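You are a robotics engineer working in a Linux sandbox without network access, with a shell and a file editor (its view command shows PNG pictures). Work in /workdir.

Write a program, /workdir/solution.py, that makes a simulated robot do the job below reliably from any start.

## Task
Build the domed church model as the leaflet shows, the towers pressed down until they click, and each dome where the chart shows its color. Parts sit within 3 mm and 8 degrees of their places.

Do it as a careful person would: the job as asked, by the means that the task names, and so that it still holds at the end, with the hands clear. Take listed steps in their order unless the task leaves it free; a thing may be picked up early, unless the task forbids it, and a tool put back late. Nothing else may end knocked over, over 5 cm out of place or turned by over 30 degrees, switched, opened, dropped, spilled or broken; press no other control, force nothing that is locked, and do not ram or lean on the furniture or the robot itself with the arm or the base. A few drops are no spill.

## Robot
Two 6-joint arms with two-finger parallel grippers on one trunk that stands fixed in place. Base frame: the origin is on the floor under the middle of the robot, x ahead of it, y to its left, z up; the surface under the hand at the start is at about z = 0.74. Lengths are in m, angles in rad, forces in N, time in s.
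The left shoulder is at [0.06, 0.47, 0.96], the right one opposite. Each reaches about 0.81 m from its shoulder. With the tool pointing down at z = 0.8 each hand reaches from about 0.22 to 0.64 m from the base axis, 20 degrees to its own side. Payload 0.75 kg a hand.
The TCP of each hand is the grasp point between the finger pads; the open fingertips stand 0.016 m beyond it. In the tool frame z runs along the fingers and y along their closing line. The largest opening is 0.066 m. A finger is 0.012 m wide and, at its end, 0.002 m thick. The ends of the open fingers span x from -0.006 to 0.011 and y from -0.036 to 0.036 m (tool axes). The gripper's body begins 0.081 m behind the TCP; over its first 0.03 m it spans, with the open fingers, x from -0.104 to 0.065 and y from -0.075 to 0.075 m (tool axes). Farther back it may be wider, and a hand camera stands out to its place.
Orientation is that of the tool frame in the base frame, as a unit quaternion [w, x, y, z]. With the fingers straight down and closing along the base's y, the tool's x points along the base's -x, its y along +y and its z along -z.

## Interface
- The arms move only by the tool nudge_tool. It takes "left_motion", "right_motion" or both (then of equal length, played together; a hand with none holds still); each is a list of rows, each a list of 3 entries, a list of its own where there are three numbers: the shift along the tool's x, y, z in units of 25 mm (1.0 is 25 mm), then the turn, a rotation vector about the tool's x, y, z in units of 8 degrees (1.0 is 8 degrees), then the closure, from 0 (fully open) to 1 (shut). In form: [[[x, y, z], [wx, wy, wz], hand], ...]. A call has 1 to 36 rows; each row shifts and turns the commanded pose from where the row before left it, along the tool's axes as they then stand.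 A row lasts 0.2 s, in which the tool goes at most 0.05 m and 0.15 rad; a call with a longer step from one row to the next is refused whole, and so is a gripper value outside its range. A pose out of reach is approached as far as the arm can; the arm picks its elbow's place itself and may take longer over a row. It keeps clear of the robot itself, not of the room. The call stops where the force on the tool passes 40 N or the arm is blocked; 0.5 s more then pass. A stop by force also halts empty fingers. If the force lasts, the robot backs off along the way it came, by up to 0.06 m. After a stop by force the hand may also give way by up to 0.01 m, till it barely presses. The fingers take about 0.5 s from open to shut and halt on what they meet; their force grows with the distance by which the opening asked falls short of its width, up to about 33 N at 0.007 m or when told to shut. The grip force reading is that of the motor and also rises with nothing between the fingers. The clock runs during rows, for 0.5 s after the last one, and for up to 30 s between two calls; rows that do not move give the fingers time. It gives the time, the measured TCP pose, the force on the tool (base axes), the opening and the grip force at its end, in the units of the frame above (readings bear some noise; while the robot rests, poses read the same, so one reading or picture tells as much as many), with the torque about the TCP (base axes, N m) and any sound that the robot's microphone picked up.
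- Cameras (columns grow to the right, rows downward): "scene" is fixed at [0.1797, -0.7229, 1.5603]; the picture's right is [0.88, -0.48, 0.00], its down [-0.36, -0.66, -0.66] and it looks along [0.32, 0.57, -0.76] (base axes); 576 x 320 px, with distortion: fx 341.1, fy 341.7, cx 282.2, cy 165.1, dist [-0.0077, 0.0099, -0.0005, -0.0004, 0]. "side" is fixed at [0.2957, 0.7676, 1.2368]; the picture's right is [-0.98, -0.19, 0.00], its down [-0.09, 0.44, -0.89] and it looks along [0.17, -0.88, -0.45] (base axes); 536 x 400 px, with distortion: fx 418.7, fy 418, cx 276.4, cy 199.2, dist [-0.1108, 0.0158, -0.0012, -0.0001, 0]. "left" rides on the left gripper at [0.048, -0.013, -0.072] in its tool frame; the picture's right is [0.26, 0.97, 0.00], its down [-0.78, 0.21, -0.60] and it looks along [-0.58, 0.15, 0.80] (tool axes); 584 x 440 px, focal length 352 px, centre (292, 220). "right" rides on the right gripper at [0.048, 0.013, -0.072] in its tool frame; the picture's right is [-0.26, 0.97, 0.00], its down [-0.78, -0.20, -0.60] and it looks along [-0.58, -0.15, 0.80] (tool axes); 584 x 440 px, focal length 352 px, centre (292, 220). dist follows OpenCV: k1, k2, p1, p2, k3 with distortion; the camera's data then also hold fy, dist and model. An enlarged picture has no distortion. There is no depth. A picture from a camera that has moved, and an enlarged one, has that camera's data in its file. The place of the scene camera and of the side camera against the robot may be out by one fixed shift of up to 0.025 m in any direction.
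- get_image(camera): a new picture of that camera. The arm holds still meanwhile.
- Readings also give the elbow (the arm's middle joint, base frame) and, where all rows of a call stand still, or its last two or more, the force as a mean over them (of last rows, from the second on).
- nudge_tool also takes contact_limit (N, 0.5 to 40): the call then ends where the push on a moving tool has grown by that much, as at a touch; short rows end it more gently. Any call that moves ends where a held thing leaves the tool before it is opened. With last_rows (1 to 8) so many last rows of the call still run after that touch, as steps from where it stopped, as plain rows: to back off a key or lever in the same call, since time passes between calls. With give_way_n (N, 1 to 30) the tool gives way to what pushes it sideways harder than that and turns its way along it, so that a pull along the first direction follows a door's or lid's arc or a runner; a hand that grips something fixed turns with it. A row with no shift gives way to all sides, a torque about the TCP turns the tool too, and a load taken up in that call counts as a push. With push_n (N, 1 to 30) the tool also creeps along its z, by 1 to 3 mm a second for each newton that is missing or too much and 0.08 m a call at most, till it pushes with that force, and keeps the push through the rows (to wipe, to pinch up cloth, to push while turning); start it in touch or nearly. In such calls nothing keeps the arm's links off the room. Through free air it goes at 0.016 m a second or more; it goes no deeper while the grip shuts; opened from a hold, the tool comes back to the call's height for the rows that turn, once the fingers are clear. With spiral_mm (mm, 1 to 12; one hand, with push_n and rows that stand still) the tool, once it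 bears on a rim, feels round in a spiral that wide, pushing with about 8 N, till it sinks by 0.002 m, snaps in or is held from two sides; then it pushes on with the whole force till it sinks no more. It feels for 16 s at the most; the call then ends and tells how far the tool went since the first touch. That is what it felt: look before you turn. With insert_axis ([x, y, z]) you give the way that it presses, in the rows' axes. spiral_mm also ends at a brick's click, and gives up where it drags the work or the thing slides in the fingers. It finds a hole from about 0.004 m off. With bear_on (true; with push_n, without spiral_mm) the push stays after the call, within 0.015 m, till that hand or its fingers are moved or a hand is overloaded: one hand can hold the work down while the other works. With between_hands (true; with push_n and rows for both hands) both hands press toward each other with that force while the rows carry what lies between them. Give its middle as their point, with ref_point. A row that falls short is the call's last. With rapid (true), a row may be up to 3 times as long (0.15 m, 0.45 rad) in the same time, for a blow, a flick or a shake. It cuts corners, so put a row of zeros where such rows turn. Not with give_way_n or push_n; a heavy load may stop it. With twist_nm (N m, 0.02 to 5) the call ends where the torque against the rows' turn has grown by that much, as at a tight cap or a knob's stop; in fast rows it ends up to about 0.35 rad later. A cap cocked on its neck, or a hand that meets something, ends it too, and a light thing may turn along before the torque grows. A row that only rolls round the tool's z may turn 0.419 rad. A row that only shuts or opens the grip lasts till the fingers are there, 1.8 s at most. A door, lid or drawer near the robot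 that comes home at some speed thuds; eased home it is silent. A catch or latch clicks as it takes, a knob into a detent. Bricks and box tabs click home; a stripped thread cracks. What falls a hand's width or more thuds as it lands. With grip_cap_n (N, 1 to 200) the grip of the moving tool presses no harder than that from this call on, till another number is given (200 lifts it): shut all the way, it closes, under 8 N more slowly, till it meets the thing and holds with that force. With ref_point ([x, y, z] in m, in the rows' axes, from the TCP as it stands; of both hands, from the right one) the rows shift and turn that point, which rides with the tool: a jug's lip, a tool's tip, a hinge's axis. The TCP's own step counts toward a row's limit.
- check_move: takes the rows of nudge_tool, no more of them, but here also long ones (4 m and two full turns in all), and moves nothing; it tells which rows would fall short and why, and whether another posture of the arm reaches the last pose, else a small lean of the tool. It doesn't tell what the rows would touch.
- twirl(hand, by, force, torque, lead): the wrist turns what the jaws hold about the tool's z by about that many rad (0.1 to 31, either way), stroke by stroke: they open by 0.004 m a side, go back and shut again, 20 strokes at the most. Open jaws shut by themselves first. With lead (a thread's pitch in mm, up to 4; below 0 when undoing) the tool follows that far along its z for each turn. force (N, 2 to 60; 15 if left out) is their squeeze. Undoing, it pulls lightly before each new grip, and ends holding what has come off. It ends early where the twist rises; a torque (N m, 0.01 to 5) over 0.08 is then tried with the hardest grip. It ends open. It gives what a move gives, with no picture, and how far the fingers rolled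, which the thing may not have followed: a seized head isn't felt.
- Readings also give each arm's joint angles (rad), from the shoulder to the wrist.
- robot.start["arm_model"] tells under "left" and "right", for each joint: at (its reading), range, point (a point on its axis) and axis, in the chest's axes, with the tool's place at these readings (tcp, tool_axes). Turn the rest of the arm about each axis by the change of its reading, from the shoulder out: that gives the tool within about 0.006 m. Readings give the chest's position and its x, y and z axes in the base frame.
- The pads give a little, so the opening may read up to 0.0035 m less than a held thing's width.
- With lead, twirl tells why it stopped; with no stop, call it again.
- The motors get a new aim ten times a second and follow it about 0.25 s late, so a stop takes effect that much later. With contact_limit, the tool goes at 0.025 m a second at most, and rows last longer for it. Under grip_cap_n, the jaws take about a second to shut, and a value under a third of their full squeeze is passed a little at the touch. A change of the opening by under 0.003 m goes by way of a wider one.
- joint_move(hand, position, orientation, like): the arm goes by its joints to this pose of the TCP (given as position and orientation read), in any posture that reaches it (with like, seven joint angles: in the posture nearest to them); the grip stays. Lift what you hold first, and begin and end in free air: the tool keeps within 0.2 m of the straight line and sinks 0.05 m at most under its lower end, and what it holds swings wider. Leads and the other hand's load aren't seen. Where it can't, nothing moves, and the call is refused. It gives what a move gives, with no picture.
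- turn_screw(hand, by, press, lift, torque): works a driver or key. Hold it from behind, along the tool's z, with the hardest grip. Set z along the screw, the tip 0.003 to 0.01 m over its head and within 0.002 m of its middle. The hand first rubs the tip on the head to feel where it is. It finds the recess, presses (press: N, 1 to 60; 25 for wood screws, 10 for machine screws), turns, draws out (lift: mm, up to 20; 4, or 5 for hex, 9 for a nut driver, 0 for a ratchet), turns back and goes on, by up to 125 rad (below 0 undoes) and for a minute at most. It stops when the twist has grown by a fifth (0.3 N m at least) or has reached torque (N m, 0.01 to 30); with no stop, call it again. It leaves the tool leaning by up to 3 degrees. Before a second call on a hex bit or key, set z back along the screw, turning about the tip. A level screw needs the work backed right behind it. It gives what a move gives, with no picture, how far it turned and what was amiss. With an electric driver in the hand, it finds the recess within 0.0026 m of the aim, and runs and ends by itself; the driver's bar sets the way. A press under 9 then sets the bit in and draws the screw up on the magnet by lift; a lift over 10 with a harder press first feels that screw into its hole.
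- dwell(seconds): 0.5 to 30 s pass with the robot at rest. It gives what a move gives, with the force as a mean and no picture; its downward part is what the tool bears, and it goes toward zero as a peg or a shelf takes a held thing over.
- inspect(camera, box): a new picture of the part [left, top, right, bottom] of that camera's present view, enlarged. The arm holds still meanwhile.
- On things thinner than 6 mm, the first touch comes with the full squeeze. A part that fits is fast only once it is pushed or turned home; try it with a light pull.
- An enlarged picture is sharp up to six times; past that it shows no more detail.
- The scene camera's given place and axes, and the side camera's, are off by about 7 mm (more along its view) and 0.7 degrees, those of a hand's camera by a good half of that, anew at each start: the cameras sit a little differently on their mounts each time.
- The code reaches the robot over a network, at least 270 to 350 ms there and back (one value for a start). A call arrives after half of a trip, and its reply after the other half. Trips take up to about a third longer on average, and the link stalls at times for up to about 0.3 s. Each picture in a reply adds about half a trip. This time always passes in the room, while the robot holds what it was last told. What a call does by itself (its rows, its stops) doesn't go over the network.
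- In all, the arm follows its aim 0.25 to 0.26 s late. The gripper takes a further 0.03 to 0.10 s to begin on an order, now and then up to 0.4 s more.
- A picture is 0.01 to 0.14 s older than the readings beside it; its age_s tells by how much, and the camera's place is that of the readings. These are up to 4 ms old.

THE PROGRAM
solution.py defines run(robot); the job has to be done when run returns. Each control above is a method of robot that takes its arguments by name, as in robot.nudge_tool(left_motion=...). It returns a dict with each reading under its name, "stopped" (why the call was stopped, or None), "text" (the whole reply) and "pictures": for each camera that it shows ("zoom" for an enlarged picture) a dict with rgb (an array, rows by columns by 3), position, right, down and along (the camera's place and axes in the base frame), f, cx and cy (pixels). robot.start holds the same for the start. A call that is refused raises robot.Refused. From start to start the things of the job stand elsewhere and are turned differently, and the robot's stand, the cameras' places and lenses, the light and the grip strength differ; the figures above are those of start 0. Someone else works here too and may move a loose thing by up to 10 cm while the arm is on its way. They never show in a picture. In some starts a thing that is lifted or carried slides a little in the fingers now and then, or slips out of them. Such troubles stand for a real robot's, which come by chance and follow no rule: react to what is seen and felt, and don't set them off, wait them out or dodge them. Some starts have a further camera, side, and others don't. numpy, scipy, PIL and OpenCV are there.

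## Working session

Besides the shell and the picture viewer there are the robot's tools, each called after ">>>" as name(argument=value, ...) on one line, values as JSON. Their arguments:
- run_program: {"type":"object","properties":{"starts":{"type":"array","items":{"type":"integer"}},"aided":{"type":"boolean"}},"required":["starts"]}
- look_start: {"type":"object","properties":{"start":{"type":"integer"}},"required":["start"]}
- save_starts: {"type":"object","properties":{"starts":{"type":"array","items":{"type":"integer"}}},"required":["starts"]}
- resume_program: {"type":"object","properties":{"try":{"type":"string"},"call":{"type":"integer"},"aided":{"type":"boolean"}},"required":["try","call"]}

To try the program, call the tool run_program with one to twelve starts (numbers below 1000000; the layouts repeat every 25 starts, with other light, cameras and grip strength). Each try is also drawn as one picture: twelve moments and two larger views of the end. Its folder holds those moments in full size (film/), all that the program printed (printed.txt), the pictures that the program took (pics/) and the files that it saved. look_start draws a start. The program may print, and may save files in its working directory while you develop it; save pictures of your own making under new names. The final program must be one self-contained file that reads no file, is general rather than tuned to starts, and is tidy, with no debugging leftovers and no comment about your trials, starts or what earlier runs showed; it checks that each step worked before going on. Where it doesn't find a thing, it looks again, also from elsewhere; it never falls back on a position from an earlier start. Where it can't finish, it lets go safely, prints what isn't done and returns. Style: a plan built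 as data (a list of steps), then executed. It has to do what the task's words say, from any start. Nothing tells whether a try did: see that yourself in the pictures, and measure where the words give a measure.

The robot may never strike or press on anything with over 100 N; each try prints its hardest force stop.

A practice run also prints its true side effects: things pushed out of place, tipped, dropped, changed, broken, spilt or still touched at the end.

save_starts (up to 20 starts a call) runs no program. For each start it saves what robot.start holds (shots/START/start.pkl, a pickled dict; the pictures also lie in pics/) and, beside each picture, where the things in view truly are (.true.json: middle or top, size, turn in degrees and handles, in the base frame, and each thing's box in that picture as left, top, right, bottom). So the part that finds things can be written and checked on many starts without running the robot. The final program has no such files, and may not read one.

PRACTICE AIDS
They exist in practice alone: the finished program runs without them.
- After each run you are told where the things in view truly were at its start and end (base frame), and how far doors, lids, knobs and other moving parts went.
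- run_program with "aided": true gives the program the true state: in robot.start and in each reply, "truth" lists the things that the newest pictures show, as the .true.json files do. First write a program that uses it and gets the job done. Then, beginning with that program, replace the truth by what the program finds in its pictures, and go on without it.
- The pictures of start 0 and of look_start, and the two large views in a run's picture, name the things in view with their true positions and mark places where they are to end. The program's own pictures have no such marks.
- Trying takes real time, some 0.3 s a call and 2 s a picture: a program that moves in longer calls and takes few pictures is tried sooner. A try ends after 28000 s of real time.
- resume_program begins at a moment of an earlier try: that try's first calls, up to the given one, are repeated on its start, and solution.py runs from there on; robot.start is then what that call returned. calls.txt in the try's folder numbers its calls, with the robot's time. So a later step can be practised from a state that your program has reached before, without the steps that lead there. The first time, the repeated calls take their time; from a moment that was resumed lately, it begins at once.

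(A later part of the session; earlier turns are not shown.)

```bash
cd /workdir; cat src/50_arm* src/60_survey*
```

```text
# ---------------------------------------------------------------------------
# Moving an arm and looking through its camera
# ---------------------------------------------------------------------------

FULL_OPENING = 0.066
SLACK = np.array([2.0, 14.0, 7.0, 4.0, 5.0, 3.0]) * 0.001  # half of each joint's dead band (rad)
STIFFNESS = np.array([70.0, 480.0, 240.0, 90.0, 90.0, 90.0])  # N m / rad


class Trouble(Exception):
    """A step has not gone as planned."""


def pointing(heading, lean):
    """The fingers down, then leaning towards the heading; the camera is on the near side."""
    return rot(UP * heading) @ rot([0, -lean, 0]) @ FINGERS_DOWN


def azimuth(hand, point):
    return np.arctan2(*(point - SHOULDER[hand])[1::-1])


def eased(joints, step):
    """Points along a chain of joint vectors, at most `step` apart, slow at both ends."""
    joints = np.array(joints)
    gaps = np.abs(np.diff(joints, axis=0)) * (1, 1, 0.7, 0.4, 0.5, 0.3)
    along = np.r_[0, np.cumsum(np.linalg.norm(gaps, axis=1))]
    count = int(1.5 * along[-1] / step) + 1
    share = np.arange(1, count + 1) / count
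    return np.array([np.interp(along[-1] * share ** 2 * (3 - 2 * share), along, angles)
                     for angles in joints.T]).T


def table_colour(rgb, lens, frame, expected, widths):
    """The commonest colour near the expected one, where the table should be."""
    pixels = np.stack(np.meshgrid(*(np.arange(0, size, 4) for size in lens.size)), -1)
    rays = lens.rays(pixels) @ frame[:3, :3].T
    spots = frame[:3, 3] + rays * (TABLE_Z - frame[2, 3]) / np.minimum(rays[..., 2:], -1e-3)
    colours = rgb[::4, ::4][(np.abs(spots[..., :2] - (0.48, -0.05)) < (0.2, 0.6)).all(-1)] + 1.0
    colours = colours[colours[:, 1] > 0.55 * expected[1]]
    tints, tint = np.log(colours[:, ::2] / colours[:, 1:2]), np.log(expected[::2] / expected[1])
    for width in widths:
        alike = np.abs(tints - tint).max(1) < width
        if alike.sum() < 300:
            return expected
        tint = np.median(tints[alike], 0)
    return np.median(colours[alike], 0)


def lens_of(picture):
    height, width = picture["rgb"].shape[:2]
    return Lens(picture["f"], picture["cx"] - 0.5, picture["cy"] - 0.5, width, height)


class Arm:
    """One arm. Poses are those of the jaws in the room, as far as the calibration knows."""

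    def __init__(self, robot, hand, calibration):
        self.robot, self.hand, self.calibration = robot, hand, calibration
        self.reply, self.closure, self.heard = robot.start, 0.0, []
        picture = robot.start["pictures"][hand]
        self.white = table_colour(picture["rgb"], lens_of(picture), read_camera(picture),
                                  TABLE_RGB, (0.12, 0.07, 0.04, 0.03))
        self.take_aim_from_reading()

    def take_aim_from_reading(self):
        self.aim = read_tool(self.reply, self.hand)
        self.lead = np.array([0, 0.7, 0, 0, 0, 0]) * SLACK

    def lost_aim(self, bend=np.inf):
        """Whether the robot has dropped the aim, as it does with one that it cannot reach."""
        return (far_apart(self.aim, read_tool(self.reply, self.hand), 0.048, 7 * DEG)
                or np.abs(joints_for(self.hand, self.aim) - self.joints())[BENDING].max() > bend)

    def joints(self):
        return joints_for(self.hand, read_tool(self.reply, self.hand))

    def tool(self):
        return self.calibration.true_tool(self.hand, self.joints())

    def opening(self):
        return self.reply[self.hand + "_width"]

    def joints_for(self, tool):
        joints = self.calibration.joints_for(self.hand, self.calibration.within_reach(self.hand, tool))
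        if leeway(joints) < -0.06:
            raise Trouble("a pose is out of the arm's reach")
        return joints

    def rows_to(self, aim):
        """Rows that move the aim there, in the robot's own steps of 0.1 mm and 0.01 degrees."""
        twist = twist_between(self.aim, aim)
        count = int(max(np.linalg.norm(twist[:3]) / 0.047, np.linalg.norm(twist[3:]) / 0.145)) + 1
        for left in range(count, 0, -1):
            shift, turn = twist_between(self.aim, aim).reshape(2, 3) @ self.aim[:3, :3] / left
            shift, turn = shift.round(4), (turn / DEG).round(2)
            yield [(shift / 0.025).tolist(), (turn / 8).tolist(), self.closure]
            self.aim = self.aim @ pose(shift, rot(turn * DEG))

    def play(self, rows, rest, **options):
        rows = rows + [[[0, 0, 0], [0, 0, 0], self.closure]] * rest
        for first in range(0, len(rows), 36):
            self.reply = self.robot.nudge_tool(**{self.hand + "_motion": rows[first:first + 36]}, **options)
            self.heard += re.findall("[a-z]+", str(self.reply.get("heard", "")))
            if self.reply["stopped"]:
                self.take_aim_from_reading()
                raise Trouble(self.reply["stopped"])

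    def turn_joints(self, steps, rest=1):
        """Turns the joints by these steps, leading each by its dead band."""
        rows, aim = [], joints_for(self.hand, self.aim)
        for step in steps:
            lead = np.clip(self.lead + 4 * step, -SLACK, SLACK)
            aim = np.clip(aim + step + lead - self.lead,
                          np.minimum(aim, JOINT_LOW - 0.06), np.maximum(aim, JOINT_HIGH + 0.025))
            self.lead = lead
            rows += self.rows_to(forward(self.hand, aim)[0])
        self.play(rows, rest)

    def follow(self, path, step=0.07):
        """Goes through a chain of joint vectors."""
        for attempt in range(3):
            if attempt or self.lost_aim(0.06):
                self.take_aim_from_reading()
            here = self.joints()
            self.turn_joints(np.diff([here, *eased([here, *path], step)], axis=0), rest=2)
            path = path[-1:]
            if not far_apart(forward(self.hand, path[0])[0], read_tool(self.reply, self.hand), 0.03, 6 * DEG):
                return
        raise Trouble("the arm does not get where it is sent")

    def slide(self, target, step=0.02):
        """Goes straight to the pose."""
        here = self.tool()
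        twist = twist_between(here, target)
        count = int(np.linalg.norm(twist[:3]) / 0.01) + 1
        self.follow([self.joints_for(nudged(here, twist * (k + 1) / count)) for k in range(count)], step)

    def descend(self, point, goal, beyond):
        """Steers a point of the tool down to the goal, and `beyond` it unless the hand bears on something.

        The joints stick and slip, so it goes in small steps, each with a small correction.
        """
        axes, friction = rot(UP * azimuth(self.hand, goal)), 1.0
        careful = 2.4 * np.linalg.norm((goal - SHOULDER[self.hand])[:2]) ** 2 / STIFFNESS[1]
        for _ in range(90):
            out, across, height = (carry(self.tool(), point) - goal) @ axes
            push = self.reply[self.hand + "_ft_force"][2]
            if height > 3 * MM:
                friction = np.clip(push, friction, 6)
            if height < -beyond or push > friction + 3.5:
                return
            if self.lost_aim():
                break
            step = np.array([0.3 * out, 0.7 * across * (abs(across) > 0.35 * MM), 2 * MM])
            if height < 3 * MM:
                step[2] = min(step[2], careful)
            if height < -MM:
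                step[:2] = 0
            elif np.hypot(out, across) > 0.9 * MM + abs(height) / 4:
                step[2] /= 3
            self.play(list(self.rows_to(within_length(self.hand, shifted(self.aim, -axes @ step)))), 1)
        raise Trouble("the hand does not get down")

    def trail(self):
        """How far the aims lie from the readings, and the lead, with the joints at ease."""
        return joints_for(self.hand, self.aim) - self.joints() - 0.4 * self.lead, 0.6 * self.lead

    def press(self, force):
        """Bears down on what the hand touches with so many newtons more."""
        self.turn_joints([-force * self.calibration.jacobian(self.hand, self.joints())[2] / STIFFNESS / 3] * 3, 2)

    def relax(self, trail):
        """Takes the load off again: the aims trail as they did in free air."""
        aim, (gap, self.lead) = joints_for(self.hand, self.aim), trail
        path = np.linspace(aim, self.joints() + gap, 4)[1:]
        self.play([row for joints in path for row in self.rows_to(forward(self.hand, joints)[0])], 1)

    def clicked(self):
        """Whether a part has been heard to snap home, and not to pop out again."""
        return [sound for sound in self.heard if sound in ("snap", "pop")][-1:] == ["snap"]

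    def set_opening(self, opening, rest=4):
        self.closure = float(np.clip(1 - opening / FULL_OPENING, 0, 1))
        self.play([], rest)

    def view_of(self, picture):
        mount, lens = self.calibration.mount[self.hand], lens_of(picture)
        white = table_colour(picture["rgb"], lens, self.tool() @ mount, self.white, (0.03,))
        fingers = finger_solids(self.opening()), inverse(mount)
        view = View((picture["rgb"] / white).astype(np.float32), lens, self.tool() @ mount, [fingers])
        view.hand, view.joints, view.bare = self.hand, self.joints(), bare_table(view)
        return view

    def look(self):
        return self.view_of(self.robot.get_image(camera=self.hand)["pictures"][self.hand])


# ---------------------------------------------------------------------------
# Finding the base, and calibrating the arms on it
# ---------------------------------------------------------------------------

CELL = 0.004
MAP_XS, MAP_YS = np.arange(0.1, 1.0, CELL), np.arange(-0.85, 0.75, CELL)
ALONE = np.eye(4)
TINTS = np.array([[1, -1, 0], [0, -1, 1], [0.05, 0.1, 0.05]], np.float32)


def map_points(z):
    x, y = np.meshgrid(MAP_XS, MAP_YS, indexing="ij")
    return np.stack([x, y, np.full_like(x, z)], -1)


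def fit_in_room(view, group, frame, covariance, others=(), **options):
    """View.fit for a pose, its covariance and the other things given in the room's axes."""
    camera = inverse(view.frame)
    axes = turned_axes(camera[:3, :3])
    return view.fit(group, camera @ frame, axes @ covariance @ axes.T, view.in_axes(others), **options)


def find_jaws(views, covariance):
    """The fingers' pose in the camera's axes; they alone stay put from view to view."""
    steady = np.percentile([view.colour for view in views], 80, axis=0).astype(np.float32)
    solids, frame = views[0].foreground[0]
    covariance = lever(frame[:3, 3]) @ covariance @ lever(frame[:3, 3]).T
    return View(steady, views[0].lens, views[0].frame).fit(
        [(solids, ALONE)], frame, covariance, levels=(8, 8, 4, 2, 1, 1))


def find_deck(view):
    """How well, and where, the base's green deck shows in the view, up to quarter turns."""
    colour, seen = view.sample(view.colour, map_points(TABLE_Z + DECK_TOP * MM)[25:190, 80:330])
    red, green, blue = np.moveaxis(colour, -1, 0)
    deck = (red < 0.74 * green) & (blue < 1.15 * green) & (blue > 0.75 * green)
    votes = np.float32(seen * (2 * deck - 1))
    offsets = np.stack(np.meshgrid(*[np.arange(-42, 43) * CELL] * 2, indexing="ij"), -1)
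    best = 0, None
    for yaw in np.arange(0, 90, 5) * DEG:
        size = np.abs(offsets @ rot(UP * yaw)[:2, :2]).max(-1)
        inside, around = size < 0.094, (size > 0.1) & (size < 0.12)
        match = cv2.filter2D(votes, -1, (inside / inside.sum() - around / around.sum()) / 2,
                             borderType=cv2.BORDER_CONSTANT)
        i, j = np.unravel_index(match.argmax(), match.shape)
        if match[i, j] > best[0]:
            best = match[i, j], upright([MAP_XS[25 + i], MAP_YS[80 + j], TABLE_Z], yaw)
    return best


def base_under(deck, yaw):
    return upright(deck[:3, 3], yaw) @ pose(np.r_[-DECK_MIDDLE * MM, 0])


def bare_table(view):
    """1 where the picture shows the empty table, also in shadow."""
    red, green, blue = np.moveaxis(cv2.GaussianBlur(view.colour, (0, 0), 1.0) + 0.01, -1, 0)
    bare = (np.abs(red / green - 1) < 0.06) & (np.abs(blue / green - 0.985) < 0.065) & (green > 0.5)
    return np.float32(cv2.morphologyEx(np.uint8(bare), cv2.MORPH_OPEN, np.ones((3, 3))))


def occupancy(views, heights):
    """The share of the views that see something other than the table through each cell."""
    shares = []
    for z in heights:
        points = map_points(TABLE_Z + z)
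        samples = [view.sample(view.bare, points) for view in views]
        shares.append(sum((1 - bare) * seen for bare, seen in samples)
                      / (sum(seen * 1.0 for _, seen in samples) + 0.3))
    return np.float32(np.mean(shares, 0))


def over_base(base, points, margin):
    return (np.abs(carry(inverse(base), points)[..., :2]) < np.array([127.5, 116.5]) * MM + margin).all(-1)


def small_things(views, base, margin=0.012):
    """The spots on the table, this far from the base and in reach, that bear something of a part's size."""
    filled = occupancy(views, (0.014, 0.022, 0.03))
    bulk = cv2.morphologyEx(filled, cv2.MORPH_OPEN, np.ones((15, 15)))
    bumps = cv2.GaussianBlur(filled - bulk, (0, 0), 2.2)
    points = map_points(TABLE_Z)
    peaks = ((bumps == cv2.dilate(bumps, np.ones((11, 11)))) & (bumps > 0.25)
             & (cv2.GaussianBlur(filled, (0, 0), 1) > 0.62)
             & ~over_base(base, points, margin) & (np.abs(points[..., :2] - (0.5, 0)) < (0.28, 0.7)).all(-1))
    return [spot for spot in points[peaks] if min(np.linalg.norm(spot - SHOULDER[hand]) for hand in HANDS) < 0.81]


def oddness(view, things):
    """From 0 to 1 for each pixel: how far its tint is from that of the things drawn there."""
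    drawn, near = view.expect(things).colour, np.ones((3, 3))
    seen = cv2.resize(view.colour, drawn.shape[1::-1], interpolation=cv2.INTER_AREA)
    seen, drawn = (np.log(cv2.GaussianBlur(colour, (0, 0), 1.3) + 0.05) @ TINTS.T for colour in (seen, drawn))
    beyond = np.maximum(seen - cv2.dilate(drawn, near), cv2.erode(drawn, near) - seen).clip(0)
    return cv2.resize(np.minimum(np.linalg.norm(beyond, axis=2) / 0.25, 1), tuple(view.lens.size))


def things_on_base(views, base, things, tops):
    """The spots on the base, or on these free tops of towers, that bear something besides the known things."""
    points = map_points(TABLE_Z + PLAZA_TOP * MM)
    on_deck = (np.abs(carry(inverse(base), points)[..., :2] / MM - DECK_MIDDLE) < 97).all(-1)
    points[on_deck, 2] = TABLE_Z + DECK_TOP * MM
    for top in tops:
        points[np.linalg.norm((points - top)[..., :2], axis=-1) < 0.016, 2] = top[2]
    samples = [view.sample(oddness(view, things), points + UP * 0.015, 0) for view in views]
    odd = sum(odd * seen for odd, seen in samples) / (sum(seen for _, seen in samples) + 1)
    odd = cv2.GaussianBlur(np.float32(odd), (0, 0), 1.5)
    return list(points[(odd == cv2.dilate(odd, np.ones((11, 11)))) & (odd > 0.45) & over_base(base, points, 0.004)])


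def in_sight(view, spot, height):
    return view.sample(view.bare, spot + np.array([[[0, 0, 0], [0, 0, height]]]), -0.03)[1].all()


def unlikeness(view, kind, frame, others=(), play=2):
    """How much of the kind's look the picture fails to show within `play` pixels of this pose.

    It is 0 for a perfect match, and about 1 where the picture shows only the other things.
    """
    part, others = view.in_axes([(kind.solids, frame)]), view.in_axes(others)
    factor = 2 if part[0][1][2, 3] > 0.2 else 4
    sketch = view.sketch(factor, part, others, 4 + play)
    if sketch is None:
        return 1.0
    lens, low, drawing = sketch
    seen = view.level(factor)[1][low[1]:low[1] + lens.size[1], low[0]:low[0] + lens.size[0]]
    drawn, inner = features(drawing.colour, 1.2), np.s_[play:-play, play:-play]
    empty = features(draw(lens, others, view.frame[2, :3]).colour, 1.2) if others else CHANNELS.sum(1)
    near = cv2.dilate(np.uint8(drawing.owner == 0), np.ones((5, 5))) * (drawing.owner <= len(others))
    mask = near[inner][..., None] * np.float32([0.6, 1, 1])
    misfit = cv2.matchTemplate(cv2.GaussianBlur(seen, (0, 0), 0.9), drawn[inner], cv2.TM_SQDIFF, mask=mask)
    return (misfit.min() + 0.01) / ((((drawn - empty)[inner] * mask) ** 2).sum() + 0.01)


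def table_limits(views, base):
    """The x of the table's near edge and, for each y of the map, the x at which an easel begins."""
    points, filled = map_points(TABLE_Z), occupancy(views, (0.002,)) > 0.55
    edge = MAP_XS[(filled[:, np.abs(MAP_YS) < 0.35].mean(1) > 0.5) & (MAP_XS < 0.3)].max(initial=0.22)
    filled = np.uint8(filled & ~over_base(base, points, 0.008))
    bulky = cv2.morphologyEx(filled, cv2.MORPH_OPEN, np.ones((16, 16))) > 0
    next_table = maximum_filter1d(filled[(MAP_XS > 0.33) & (MAP_XS < 0.6)].mean(0) > 0.85, 13)
    foot = np.where(bulky & ~next_table & (points[..., 0] > 0.6), points[..., 0], 1.0).min(0)
    return edge, maximum_filter1d(minimum_filter1d(foot, 27), 21)


def find_base(views):
    """Fits of the base, as (view, fit) pairs, in the views that show its deck."""
    decks = sorted(((*find_deck(view), view) for view in views), key=lambda deck: -deck[0])
    decks = [(deck, view) for match, deck, view in decks if match > 0.55]
    turns = []
    for quarter in range(4):
        fits = []
        for deck, view in decks:
            yaw = yaw_of(decks[0][0]) + quarter * np.pi / 2
            guess = base_under(deck, yaw + wrap(yaw_of(deck) - yaw, np.pi / 2))
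            fits.append((view, fit_in_room(view, [(BASE, ALONE)], guess, spread(15 * MM, 3 * DEG),
                                           levels=(4, 4, 2, 1))))
        turns.append(fits)
    best = max(turns, key=lambda fits: sum(fit.score for _, fit in fits))
    return [(view, fit) for view, fit in best if fit.score > 0.35]


def on_table(frame, level=TABLE_Z):
    return upright(np.r_[frame[:2, 3], level], yaw_of(frame))


def is_lying(frame):
    return tilt_of(frame) > 45 * DEG


def lying_at(kind, spot, heading, tilt=None):
    """The pose of a part on its side, with its bulk over the spot and its top towards the heading."""
    rotation = rot(UP * heading) @ rot([0, tilt or (90 - kind.slants[0]) * DEG, 0])
    rise = kind.body.width / 2 - rotation[2, 2] * kind.body.height
    return pose(spot + (UP * rise - rotation[:, 2] * (1, 1, 0) * 0.45 * kind.height) * MM, rotation)


def fit_part(view, kind, frame, others=(), doubt=5 * MM):
    """Fits a part that stands or lies near this pose."""
    levels = (4, 2, 1) if (inverse(view.frame) @ frame)[2, 3] < 0.22 else (2, 2, 1)
    pivot, tilt = lever(-frame[:3, 2] * kind.body.height * MM), (5 if is_lying(frame) else 0.6) * DEG
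    covariance = pivot @ spread([doubt, doubt, 1.3 * MM], [tilt, tilt, 10 * DEG]) @ pivot.T
    turns = (0, 15, -15) if kind.sided and not is_lying(frame) else (0,)
    return max((fit_in_room(view, [(kind.solids, ALONE)], frame @ upright(np.zeros(3), turn * DEG),
                            covariance, others, levels=levels) for turn in turns), key=lambda fit: fit.score)


def fit_load(view, kind, tool, held, pads, others):
    """Fits a part that is pinched between the pads near this pose; both are in the tool's axes."""
    play = 0.8 * DEG if kind.sided else 2.5 * DEG
    pivot, spin = lever(held[:3, 3] - pads), np.r_[0, 0, 0, held[:3, 2]]
    covariance = (pivot @ spread([2.5 * MM, 0.6 * MM, 2.5 * MM], [play, 4 * DEG, play]) @ pivot.T
                  + np.outer(spin, spin) * (0 if kind.sided else 15 * DEG) ** 2)
    axes = turned_axes(tool[:3, :3])
    return fit_in_room(view, [(kind.solids, ALONE)], tool @ held, axes @ covariance @ axes.T, others,
                       levels=(8, 4, 2, 1))


def nearest_views(views, spot, count=5):
    views = [view for view in views if in_sight(view, spot, 0.06)]
    return sorted(views, key=lambda view: np.linalg.norm(view.frame[:3, 3] - spot))[:count]


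def is_there(views, name, frame, others):
    """Whether the views show the part at this pose; so too if none of them could."""
    looks = [unlikeness(view, KINDS[name], frame, others) for view in nearest_views(views, frame[:3, 3])]
    return np.median(looks or 0) < 0.75


def least_unlikeness(views, name, spot, known):
    """How badly the part explains the thing at the spot.

    Once other things are known the work has begun, and the part may have fallen over.
    """
    kind, views = KINDS[name], nearest_views(views, spot)

    def rated(frame, views):
        return np.median([unlikeness(view, kind, frame, known, 4 if known else 2) for view in views] or 1)

    lying = [lying_at(kind, spot, heading * DEG) for heading in range(0, 360, 20) if known]
    lying.sort(key=lambda frame: rated(frame, views[:2]))
    return min(rated(frame, views) for frame in [pose(spot)] + lying[:3])


def find_parts(views, spots, names, known=(), clutter=()):
    """Gives each of the named parts the spot that looks most like it; also the spots left over."""
    looks = {name: [least_unlikeness(views, name, spot, known) for spot in spots] for name in set(names)}
    costs = np.full((len(names), len(spots) + len(names)), 0.5)
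    for column, spot in enumerate(spots):
        cost = np.array([looks[name][column] for name in names])
        if spot[2] > TABLE_Z:  # what is new on the base can only be a lost part
            cost = np.minimum(cost, 0.4 + 0.05 * cost.clip(0, 1.5))
        elif any(np.linalg.norm(spot - other) < 0.02 for other in clutter):
            cost *= 2
        costs[:, column] = cost
    columns = linear_sum_assignment(np.log(costs))[1]
    return ([(name, spots[column]) for name, column in zip(names, columns) if column < len(spots)],
            [spot for column, spot in enumerate(spots) if column not in columns])


def measure_part(views, name, frame, level=TABLE_Z, known=()):
    """The pose of a part that rests on this level and is near the given pose, and its (view, fit) pairs."""
    kind = KINDS[name]
    fits = [(view, fit_part(view, kind, frame, known)) for view in views]
    fits = [(view, fit) for view, fit in fits if fit.score > 0.25]
    if not fits:
        return frame, []
    frames, weights = np.array([view.frame @ fit.frame for view, fit in fits]), [fit.score ** 2 for _, fit in fits]
    if is_lying(frame):
        middle = np.median([carry(frame, UP * 0.45 * kind.height * MM) for frame in frames], 0)
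        heading = np.arctan2(*(weights @ frames[:, :3, 2])[1::-1])
        return lying_at(kind, np.r_[middle[:2], level], heading, tilt_of(frame)), fits
    yaw = np.angle(weights @ np.exp(8j * np.array([yaw_of(frame) for frame in frames]))) / 8
    return on_table(upright(np.median(frames[:, :3, 3], 0), yaw), level), fits


def standing_pose(views, name, spot):
    return measure_part(nearest_views(views, spot), name, pose(spot))


def likeliest_pose(views, name, spot, known):
    """The pose, standing or lying, in which the edges of the part at this spot fit the views best."""
    kind, near = KINDS[name], nearest_views(views, spot)
    guesses = [pose(spot)] + [lying_at(kind, spot, heading * DEG, (90 - slant) * DEG)
                              for slant in kind.slants for heading in range(0, 360, 30)]
    return max((measure_part(near, name, guess, spot[2], known)[0] for guess in guesses),
               key=lambda frame: sum(fit_part(view, kind, frame, known, 1.5 * MM).score for view in near))
```

```bash
cd /workdir; cat src/65_scene* src/70_moves*
```

```text
# ---------------------------------------------------------------------------
# The plan, and what stands where
# ---------------------------------------------------------------------------

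Step = namedtuple("Step", "kind site peg")  # the site in the base's axes, and its peg's height (mm)


def on_deck(kind, column, row, *below):
    """Columns run from left to right and rows from the steps to the back, as on the chart."""
    x, y = DECK_MIDDLE + PEG_PITCH * np.array([column, row])
    return Step(kind, (x, y, DECK_TOP + sum(KINDS[name].seat for name in below)), 9 if below else 12)


# The leaflet's stages; the order within a stage is free.
PLAN = [
    [on_deck("short tower", column, row) for column, row in ((-1, -1), (1, -1), (-1, 1), (1, 1))],
    [on_deck("tall tower", column, row) for column, row in ((0, -1), (-1, 0), (1, 0), (0, 1))],
    [on_deck("central tower", 0, 0)],
    [on_deck("purple dome", -1, -1, "short tower"), on_deck("pink dome", 1, -1, "short tower"),
     on_deck("yellow dome", -1, 1, "short tower"), on_deck("teal dome", 1, 1, "short tower")],
    [on_deck("orange dome", 0, -1, "tall tower"), on_deck("green dome", -1, 0, "tall tower"),
     on_deck("blue dome", 1, 0, "tall tower"), on_deck("red dome", 0, 1, "tall tower")],
    [on_deck("tent spire", 0, 0, "central tower")],
    [Step("tree", (*TREE_SPOT, PLAZA_TOP), 12), on_deck("gold dome", 0, 0, "central tower", "tent spire")],
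]
STEPS = [step for stage in PLAN for step in stage]

Part = namedtuple("Part", "kind frame")


def site_in_base(step):
    return upright(np.array(step.site) * MM, np.pi / 8)


class Scene(namedtuple("Scene", "base built loose clutter table_edge easel_foot")):
    """The base's pose, the steps done, the loose parts, and what else is on the table."""

    def site(self, step):
        return self.base @ site_in_base(step)

    def model(self):
        return [(BASE, ALONE)] + [(KINDS[step.kind].plain, site_in_base(step)) for step in self.built]

    def things(self):
        return ([(solids, self.base @ place) for solids, place in self.model()]
                + [(KINDS[part.kind].solids, part.frame) for part in self.loose])

    def without(self, part):
        """The scene less this part, be it loose or built in."""
        return self._replace(
            loose=tuple(other for other in self.loose if other is not part),
            built=tuple(step for step in self.built if not np.array_equal(self.site(step), part.frame)))

    def with_part(self, part):
        x, y = part.frame[:2, 3]
        foot = np.maximum(self.easel_foot, (np.abs(MAP_YS - y) < 0.025) * (x + 0.025))
        return self._replace(loose=self.loose + (part,), easel_foot=foot)

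    def with_steps(self, steps):
        return self._replace(built=self.built + tuple(steps))

    def without_step(self, step):
        return self._replace(built=tuple(other for other in self.built if other != step))

    def todo(self):
        """The open steps of the first stage that has any."""
        return next(filter(None, ([step for step in stage if step not in self.built] for stage in PLAN)), [])

    def is_on_base(self, part):
        return over_base(self.base, carry(part.frame, UP * KINDS[part.kind].body.height * MM), 0)

    def neighbours(self, part):
        """What stands near the part, as piles from the top down; the model counts for a part on the base."""
        piles = [[other] for other in self.without(part).loose]
        if self.is_on_base(part):
            piles += [[Part(step.kind, self.site(step)) for step in self.built[::-1] if step.site[:2] == place]
                      for place in sorted({step.site[:2] for step in self.built})]
        reach = 0.11 if self.is_on_base(part) else 0.17
        return [pile for pile in piles if np.linalg.norm((pile[0].frame - part.frame)[:2, 3]) < reach]

    def missing(self):
        """The parts that are neither built in nor known to be loose."""
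        wanted = Counter(step.kind for step in STEPS if step not in self.built)
        return list((wanted - Counter(part.kind for part in self.loose)).elements())

    def columns(self):
        """Upright cylinders (x, y, top, radius) that hold everything but the base and the easels."""
        columns = [(x, y, TABLE_Z + 0.055, 0.028) for x, y, _ in self.clutter]
        columns += [(*self.site(step)[:3, 3] + UP * step.peg * MM, 0.008)
                    for step in STEPS if step.peg == 12 and step not in self.built]
        for name, frame in list(self.loose) + [(step.kind, self.site(step)) for step in self.built]:
            kind, tilt = KINDS[name], tilt_of(frame)
            levels = list(kind.outline)
            if tilt > 10 * DEG:
                levels += [(levels[0][0] * share, kind.radius) for share in (0, 0.25, 0.5, 0.75)]
            columns += [(*carry(frame, UP * z * MM) + UP * radius * MM * np.sin(tilt), radius * MM)
                        for z, radius in levels]
        return np.array(columns)

    def distance(self, points):
        """How far points are from the table, all that is on it, and the robot's stand (m)."""
        x, y, z = np.moveaxis(np.float32(points), -1, 0)
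        foot = self.easel_foot[np.clip((y - MAP_YS[0]) / CELL, 0, len(MAP_YS) - 1).astype(int)]
        nearest = np.minimum(z - TABLE_Z, np.maximum(0.9 * (foot - x) + 0.38 * (z - TABLE_Z), z - 1.02))
        own_stand = np.hypot(np.maximum(x - 0.1, 0), np.maximum(z - 0.75, 0)) - 0.105
        own_shoulders = np.maximum(np.hypot(x - SHOULDER["left"][0], np.abs(y) - SHOULDER["left"][1]) - 0.09, z - 1.02)
        nearest, within = np.min([nearest, own_stand, own_shoulders], 0), carry(inverse(self.base), points)
        for middle, half, top in ((0, (127.5, 116.5), PLAZA_TOP), (DECK_MIDDLE, 97, DECK_TOP),
                                  ((DECK_MIDDLE[0], -100), (26, 12), 31)):
            beside = (np.abs(within[..., :2] / MM - middle) - half).max(-1) * MM
            nearest = np.minimum(nearest, np.maximum(beside, within[..., 2] - top * MM))
        for cx, cy, top, radius in self.columns():
            low = (z < top + 0.03) & (np.abs(x - cx) < 0.055)
            beside = np.hypot(x[low] - cx, y[low] - cy) - radius
            nearest[low] = np.minimum(nearest[low], np.maximum(beside, z[low] - top))
        return nearest


def base_in(views, scene):
    """The base's pose: near where it was if the views bear that out, else wherever its deck shows."""
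    near = nearest_views(views, scene.base[:3, 3], 6)
    fits = [(view, fit_in_room(view, scene.model(), scene.base, spread(6 * MM, 2 * DEG))) for view in near]
    if np.median([fit.score for _, fit in fits]) < 0.35:
        fits = find_base(views)
    if not fits:
        raise Trouble("the base is not in sight")
    twists = [twist_between(scene.base, view.frame @ fit.frame) for view, fit in fits]
    return on_table(nudged(scene.base, np.median(twists, 0)))


def revised(scene, views, first):
    """The scene as the views show it now, and the built steps that they do not bear out.

    What is not in its place is looked for elsewhere; a step is undone if its part turns up there.
    """
    if not first:
        scene = scene._replace(base=base_in(views, scene))
    for part in scene.loose:
        if not is_there(views, *part, scene.without(part).things()):
            scene = scene.without(part)
    unseen = [step for step in scene.built
              if not is_there(views, step.kind, scene.site(step), scene.without_step(step).things())]
    known = [] if first else scene.things()
    tops = [scene.site(step)[:3, 3] for step in scene.todo()]
    spots = things_on_base(views, scene.base, known, tops) if known else []
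    spots += [spot for spot in small_things(views, scene.base, 0.012 if first else 0.004)
              if all(np.linalg.norm(spot - part.frame[:3, 3]) > 0.025 for part in scene.loose)]
    names = scene.missing() + [step.kind for step in unseen]
    found, others = find_parts(views, spots, names, known, scene.clutter)
    for name, spot in found:
        if name not in scene.missing():
            scene = scene.without_step(next(step for step in unseen if step.kind == name and step in scene.built))
        frame = standing_pose(views, name, spot)[0] if first else likeliest_pose(views, name, spot, known)
        scene = scene.with_part(Part(name, frame))
    return scene._replace(clutter=[spot for spot in others if spot[0] > 0.3]), unseen


# ---------------------------------------------------------------------------
# Choosing grips and ways
# ---------------------------------------------------------------------------

LEANS = np.r_[-45, -40, -35, -20:61:5, 80, 95] * DEG  # the steepest ones serve for parts that have fallen over
ROLLS = np.array([0, -12, 12]) * DEG  # round parts may be held with one finger higher than the other
FINGER_ROOM = 0.014  # how much wider than a part the fingers open
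DETOUR = 1.0  # what it costs to set a part down and take it anew
HOPELESS = 50.0

# take, put: the tool's pose in the part's axes; the goal is a step, or a pose on the table
Hold = namedtuple("Hold", "hand grip take put cost")
Move = namedtuple("Move", "part hold goal")
Options = namedtuple("Options", "grips tools costs")


def lattice(xs, ys, zs):
    return list(itertools.product(*(np.linspace(low, high, int((high - low) / 19) + 2)
                                    for low, high in (xs, ys, zs))))


def hand_spheres(hand, opening):
    """Spheres (x, y, z, radius) in the tool's axes that outline the hand."""
    body = (lattice((-20, 18), (-75, 75), (-95, -77)) + lattice((-38, 25), (-33, 33), (-125, -107))
            + lattice((-120, -66), (-22, 22), (-113, -95))
            + lattice((41, 65), np.array([-12, 12]) - 15 * SIDE[hand], (-94, -70)))
    edges = [solid.corners[:4] * (1 - share) + solid.corners[4:] * share
             for solid in finger_solids(opening) for share in (0, 0.1, 0.2, 0.35, 0.5, 0.65, 0.8, 1, 1.1)]
    fingers = np.vstack([np.vstack([corners, corners[1::2].mean(0)]) for corners in edges])
    wrist = [(0, 0, z, 42) for z in (-160, -190, -220)]
    return np.vstack([np.c_[body, np.full(len(body), 4)], np.c_[fingers, np.zeros(len(fingers))], wrist]) * MM


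def part_spheres(kind, held):
    """Spheres in the tool's axes that outline a part held at this pose."""
    points = [np.vstack([ring(kind.radius * 0.8, z), UP * z]) for z in np.linspace(0, kind.height * 0.7, 3)]
    return np.c_[carry(held, np.vstack(points) * MM), np.full(27, 0.002)]


def clearance(scene, tools, joints, spheres):
    """For each tool pose, the least distance of the hand and the forearm from the scene."""
    points = spheres[:, :3] @ tools[:, :3, :3].swapaxes(1, 2) + tools[:, None, :3, 3]
    back = -arm_direction(joints[:, 0], joints[:, 1] + joints[:, 2])
    wrist = tools[:, :3, 3] - tools[:, :3, 2] * WRIST_TO_TCP
    forearm = wrist[:, None] + back[:, None] * np.arange(0.03, 0.25, 0.03)[:, None]
    radii = np.r_[spheres[:, 3], np.full(forearm.shape[1], 0.036)]
    return (scene.distance(np.concatenate([points, forearm], 1)) - radii).min(1)


def grip_opening(grip):
    return grip.width * MM + FINGER_ROOM


def pads_of(grip):
    """Where the pads meet the part, in the tool's axes."""
    return np.array([3, 0, grip.depth]) * MM


def tool_on(grip, heading, lean, roll):
    """The tool's pose in the part's axes."""
    rotation = rot(UP * heading) @ rot([roll, 0, 0]) @ pointing(0, lean)
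    return pose(UP * grip.height * MM - rotation @ pads_of(grip), rotation)


@functools.cache
def postures(grip, sided):
    """The tool's poses for this grip: for each roll and lean, from all sides."""
    slim = grip.width < 15
    headings, rolls = np.arange(0, 360, 45 if sided and not slim else 15) * DEG, [0] if sided or slim else ROLLS
    return np.array([[tool_on(grip, heading, lean, roll) for heading in headings] for roll in rolls for lean in LEANS])


def join(taking, putting):
    """The best hold that serves both for taking a part and for putting it down."""
    total = taking.costs + putting.costs
    best = np.unravel_index(total.argmin(), total.shape)
    return Hold(HANDS[best[0]], taking.grips[best[1]], taking.tools[best], putting.tools[best], total[best])


def least_cost(taking, putting):
    """What it costs at the least to change the hold on the way."""
    return taking.costs.min() + DETOUR + putting.costs.min()


def free_spots(scene, count=10):
    """Open places on the table, well apart from each other; first those that both hands reach."""
    spots = np.array([(x, y, TABLE_Z) for x in np.arange(max(scene.table_edge + 0.035, 0.3), 0.56, 0.01)
                      for y in np.arange(-0.4, 0.401, 0.01)])
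    level = scene.columns()
    room = (np.linalg.norm(spots[:, None, :2] - level[:, :2], axis=2) - level[:, 3]).min(1)
    far = np.max([np.linalg.norm(spots - SHOULDER[hand], axis=1) for hand in HANDS], 0)
    merit = np.minimum(room, 0.06) - 0.2 * np.maximum(far - 0.6, 0)
    merit[(room < 0.032) | over_base(scene.base, spots, 0.032)] = -np.inf
    merit[over_base(scene.base, spots, 0.05)] -= 0.01
    while count and merit.max() > -np.inf:
        spot = spots[merit.argmax()]
        merit[np.linalg.norm(spots - spot, axis=1) < 0.04] = -np.inf
        count -= 1
        yield spot


class Planner:
    def __init__(self, calibration):
        self.calibration = calibration
        self.failures = []  # (hand, tool pose) of grips that have not worked

    def effort(self, scene, hand, grip, tools, fitting):
        """What it costs to have the open hand at each of these poses; fitting a part asks more."""
        above = tools + np.outer(np.r_[UP * (0.03 if fitting else 0.012), 0], [0, 0, 0, 1])
        lean, roll = np.arccos(np.clip(-tools[:, 2, 2], -1, 1)), np.abs(tools[:, 2, 1])
        joints = self.calibration.joints_for(hand, tools)
        room = np.minimum(leeway(joints), leeway(self.calibration.joints_for(hand, above)))
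        askew = wrap(np.arctan2(-tools[:, 0, 1], tools[:, 1, 1]) - joints[:, 0])
        cost = ((lean / ((32 if fitting else 60) * DEG)) ** 2 + 3 * roll + 0.15 * askew ** 2
                + 0.4 * np.exp(-np.abs(room) / 0.1) + 1.5 * np.exp(-np.abs(room) / 0.015)
                + 0.15 * (tools[:, 2, 0] < -0.01)
                + (0.8 if fitting else 0.3) * np.exp((JOINT_LOW[2] - joints[:, 2]) / 0.15))
        for other, tool in self.failures:
            off = np.abs(tools - tool)
            cost += (other == hand) * (off.max((1, 2)) < 0.1) * (off[:, :3, 3].max(1) < 0.015)
        good = (room > 0) & (lean < 64 * DEG) & (roll < 0.3)
        gap = clearance(scene, tools[good], joints[good], hand_spheres(hand, grip_opening(grip)))
        cost[~good] = np.inf
        cost[good] += np.where(gap > 0.002, 4 * np.exp(-gap / 0.004), np.inf)
        return cost

    def options(self, scene, name, frame, fitting=False):
        """For each hand and posture, the best side from which to hold a part at this pose, and its cost."""
        kind, grips, best, least = KINDS[name], [], [], []
        for grip, extra in ((kind.body, 0), (kind.tip, np.inf if fitting else 1.0)):
            if grip:
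                tools = postures(grip, kind.sided)
                costs = np.array([self.effort(scene, hand, grip, (frame @ tools).reshape(-1, 4, 4), fitting)
                                  for hand in HANDS]).reshape(2, *tools.shape[:2])
                grips += [grip] * len(tools)
                best.append(tools[np.arange(len(tools)), costs.argmin(2)])
                least.append(costs.min(2) + extra)
        return Options(grips, np.hstack(best), np.hstack(least))

    def taking(self, scene, part):
        return self.options(scene.without(part), *part)

    def by_way_of(self, scene, part, frames, onward):
        """The best move of the part to one of these poses on the table, and its cost with what follows."""
        taking, best = self.taking(scene, part), (np.inf, None)
        for frame in frames:
            there = self.options(scene.without(part), part.kind, frame)
            hold = join(taking, there)
            if hold.cost + DETOUR < best[0]:
                total = hold.cost + DETOUR + onward(frame, there)
                best = min(best, (total, Move(part, hold, frame)), key=lambda way: way[0])
        return best

    def by_way_of_table(self, scene, part, onward):
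        """The same, for standing the part on a free spot."""
        frames = [upright(spot, np.pi / 8) for spot in free_spots(scene.without(part))]
        return self.by_way_of(scene, part, frames, onward)

    def out_of_the_way(self, scene, part, later):
        """The move that stands the part where it is easily taken in the later scene."""
        return self.by_way_of_table(
            scene, part, lambda frame, _: self.options(later, part.kind, frame).costs.min())[1]

    def turned_round(self, scene, part):
        """The move that lays a fallen part down again, so that it can then be stood up."""
        spots = list(free_spots(scene.without(part), 3))
        standing = [self.options(scene.without(part), part.kind, upright(spot, np.pi / 8)) for spot in spots]
        frames = [lying_at(KINDS[part.kind], spot, heading * DEG, tilt_of(part.frame))
                  for spot in spots for heading in (135, 180, 225)]
        return self.by_way_of(scene, part, frames, lambda _, there: min(join(there, up).cost for up in standing))[1]

    def off_the_base(self, scene, part):
        """The move that takes a fallen part off the base, or makes room for that."""
        return (self.out_of_the_way(scene, part, scene.without(part))
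                or is_lying(part.frame) and self.turned_round(scene, part) or self.make_room(scene, part, 5))

    def out_from_behind(self, scene, part, todo):
        """The move, if any is needed, that fetches a part before these steps shut it in behind the model."""
        alone = scene._replace(loose=())
        later = self.options(alone.with_steps(todo), *part).costs.min()
        if later <= 3 or later <= self.options(alone, *part).costs.min() + DETOUR:
            return None
        if self.taking(scene, part).costs.min() + DETOUR >= later:
            return self.make_room(scene, part, later - DETOUR)
        return self.out_of_the_way(scene, part, scene.without(part).with_steps(todo))

    def rescue(self, scene, todo):
        """The move, if any, that has to come before these steps."""
        for part in sorted(scene.loose, key=scene.is_on_base, reverse=True):
            if over_base(scene.base, part.frame[:3, 3], 0.14):
                move = self.off_the_base(scene, part) if scene.is_on_base(part) else self.out_from_behind(scene, part, todo)
                if move:
                    return move
        return None

    def make_room(self, scene, part, cost=np.inf):
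        """The move, if there is one, that takes away a neighbour which makes taking the part cost so much."""
        for count in (1, 2, 3):
            for piles in itertools.combinations(scene.neighbours(part), count):
                if self.taking(functools.reduce(Scene.without, itertools.chain(*piles), scene), part).costs.min() < cost:
                    for other, *_ in piles:
                        if move := self.out_of_the_way(scene, other, scene.without(other)):
                            return move
        return None

    def next_step(self, scene, todo):
        """The step that the others would hinder most, a part for it, and the options at both ends."""
        putting = {step: self.options(scene, step.kind, scene.site(step), True) for step in todo}

        def urgency(step):
            crowded = scene.with_steps(other for other in todo if other is not step)
            last = self.options(crowded, step.kind, scene.site(step), True).costs.min()
            return min(last, HOPELESS) - 0.9 * min(putting[step].costs.min(), HOPELESS)

        step = max(todo, key=urgency)
        alike = [other for other in todo if other.kind == step.kind]
        parts = [part for part in scene.loose if part.kind == step.kind]
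        if len(parts) < len(alike):
            raise Trouble(f"a {step.kind} is not in sight")
        taking = [self.taking(scene, part) for part in parts]
        costs = [[min(join(take, putting[other]).cost, least_cost(take, putting[other]), HOPELESS)
                  for take in taking] for other in alike]
        chosen = linear_sum_assignment(costs)[1][alike.index(step)]
        return step, parts[chosen], taking[chosen], putting[step]

    def next_move(self, scene, todo):
        """A part, a hold, and the step or the pose on the table that the part is to go to."""
        if move := self.rescue(scene, todo):
            return move
        step, part, taking, putting = self.next_step(scene, todo)
        hold = join(taking, putting)
        if hold.cost > least_cost(taking, putting):
            cost, move = self.by_way_of_table(scene, part, lambda _, there: join(there, putting).cost)
            if cost < hold.cost:
                return move
        if hold.cost < np.inf:
            return Move(part, hold, step)
        if taking.costs.min() == np.inf:
            move = self.make_room(scene, part)
        elif is_lying(part.frame):
            move = self.turned_round(scene, part)
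        if not move:
            raise Trouble(f"no grip gets the {step.kind} to its place")
        return move

    def way_aside(self, scene, hand, load, grip):
        """The pose on the table at which the part in the hand is best set down."""
        kind, spots = KINDS[load.kind], list(free_spots(scene))
        for place in (upright, functools.partial(lying_at, kind)):
            frames = np.array([place(spot, yaw * DEG) for spot in spots for yaw in range(0, 360, 15)])
            costs = self.effort(scene, hand, grip, frames.reshape(-1, 4, 4) @ inverse(load.frame), False)
            if costs.min(initial=np.inf) < np.inf:
                return frames[costs.argmin()]
        raise Trouble(f"there is no room to set the {load.kind} down")

    def gaps(self, scene, hand, joints, spheres):
        tools = np.array([self.calibration.true_tool(hand, angles) for angles in joints])
        return clearance(scene, tools, joints, spheres)

    def vantage(self, scene, hand, tool, height, spheres):
        """A pose this far over the given one; a leaning hand draws back, so that its camera sees the spot."""
        back = tool[:3, 2] * (1, 1, 0) * height / tool[2, 2] * (tool[2, 0] < 0)
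        for share in (1, 0.5, 0):
            line = [self.calibration.within_reach(hand, shifted(tool, offset))
                    for offset in np.linspace(UP * 0.026, UP * height + share * back, 6)]
            joints = self.calibration.joints_for(hand, np.array(line))
            if leeway(joints).min() >= 0 and self.gaps(scene, hand, joints, spheres).min() > 0.008:
                break
        return line[-1]

    def ascent(self, hand, tool, height, inward):
        """Joint vectors that lift the tool to this height and then draw it in."""
        rise = max(height - tool[2, 3], 0)
        lifted = [shifted(tool, UP * z) for z in np.linspace(0, rise, int(rise / 0.015) + 2)]
        tools = [self.calibration.within_reach(hand, frame) for frame in lifted]
        tools += [self.calibration.within_reach(hand, lifted[-1], pull) for pull in np.arange(inward, 0, -0.03)[::-1]]
        return self.calibration.joints_for(hand, np.array(tools))

    def route(self, scene, hand, start, goal, spheres):
        """The lowest clear way between two tool poses: up, across and down, as joint vectors."""
        best = -np.inf, None
        lowest = min(start[2, 3], goal[2, 3])
        for height, inward in itertools.product(np.arange(lowest, max(lowest, 1.13) + 0.01, 0.025), (0, 0.06, 0.12)):
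            up, down = (self.ascent(hand, tool, height, inward) for tool in (start, goal))
            if leeway(np.vstack([up, down])).min() < -0.05:
                continue
            across = np.linspace(up[-1], down[-1], int(np.abs(up[-1] - down[-1]).max() / 0.04) + 2)
            over, *ends = (self.gaps(scene, hand, leg, spheres) for leg in (across, up, down))
            margin = min(over.min() - 0.024, *(gap.min() - min(gap[0] - 0.003, 0.015) for gap in ends))
            if margin > best[0]:
                best = margin, (up[1:], across[-1:], down[-2::-1])
            if margin >= 0:
                break
        if best[0] < -0.012:
            raise Trouble("there is no clear way for the hand")
        return best[1]
```

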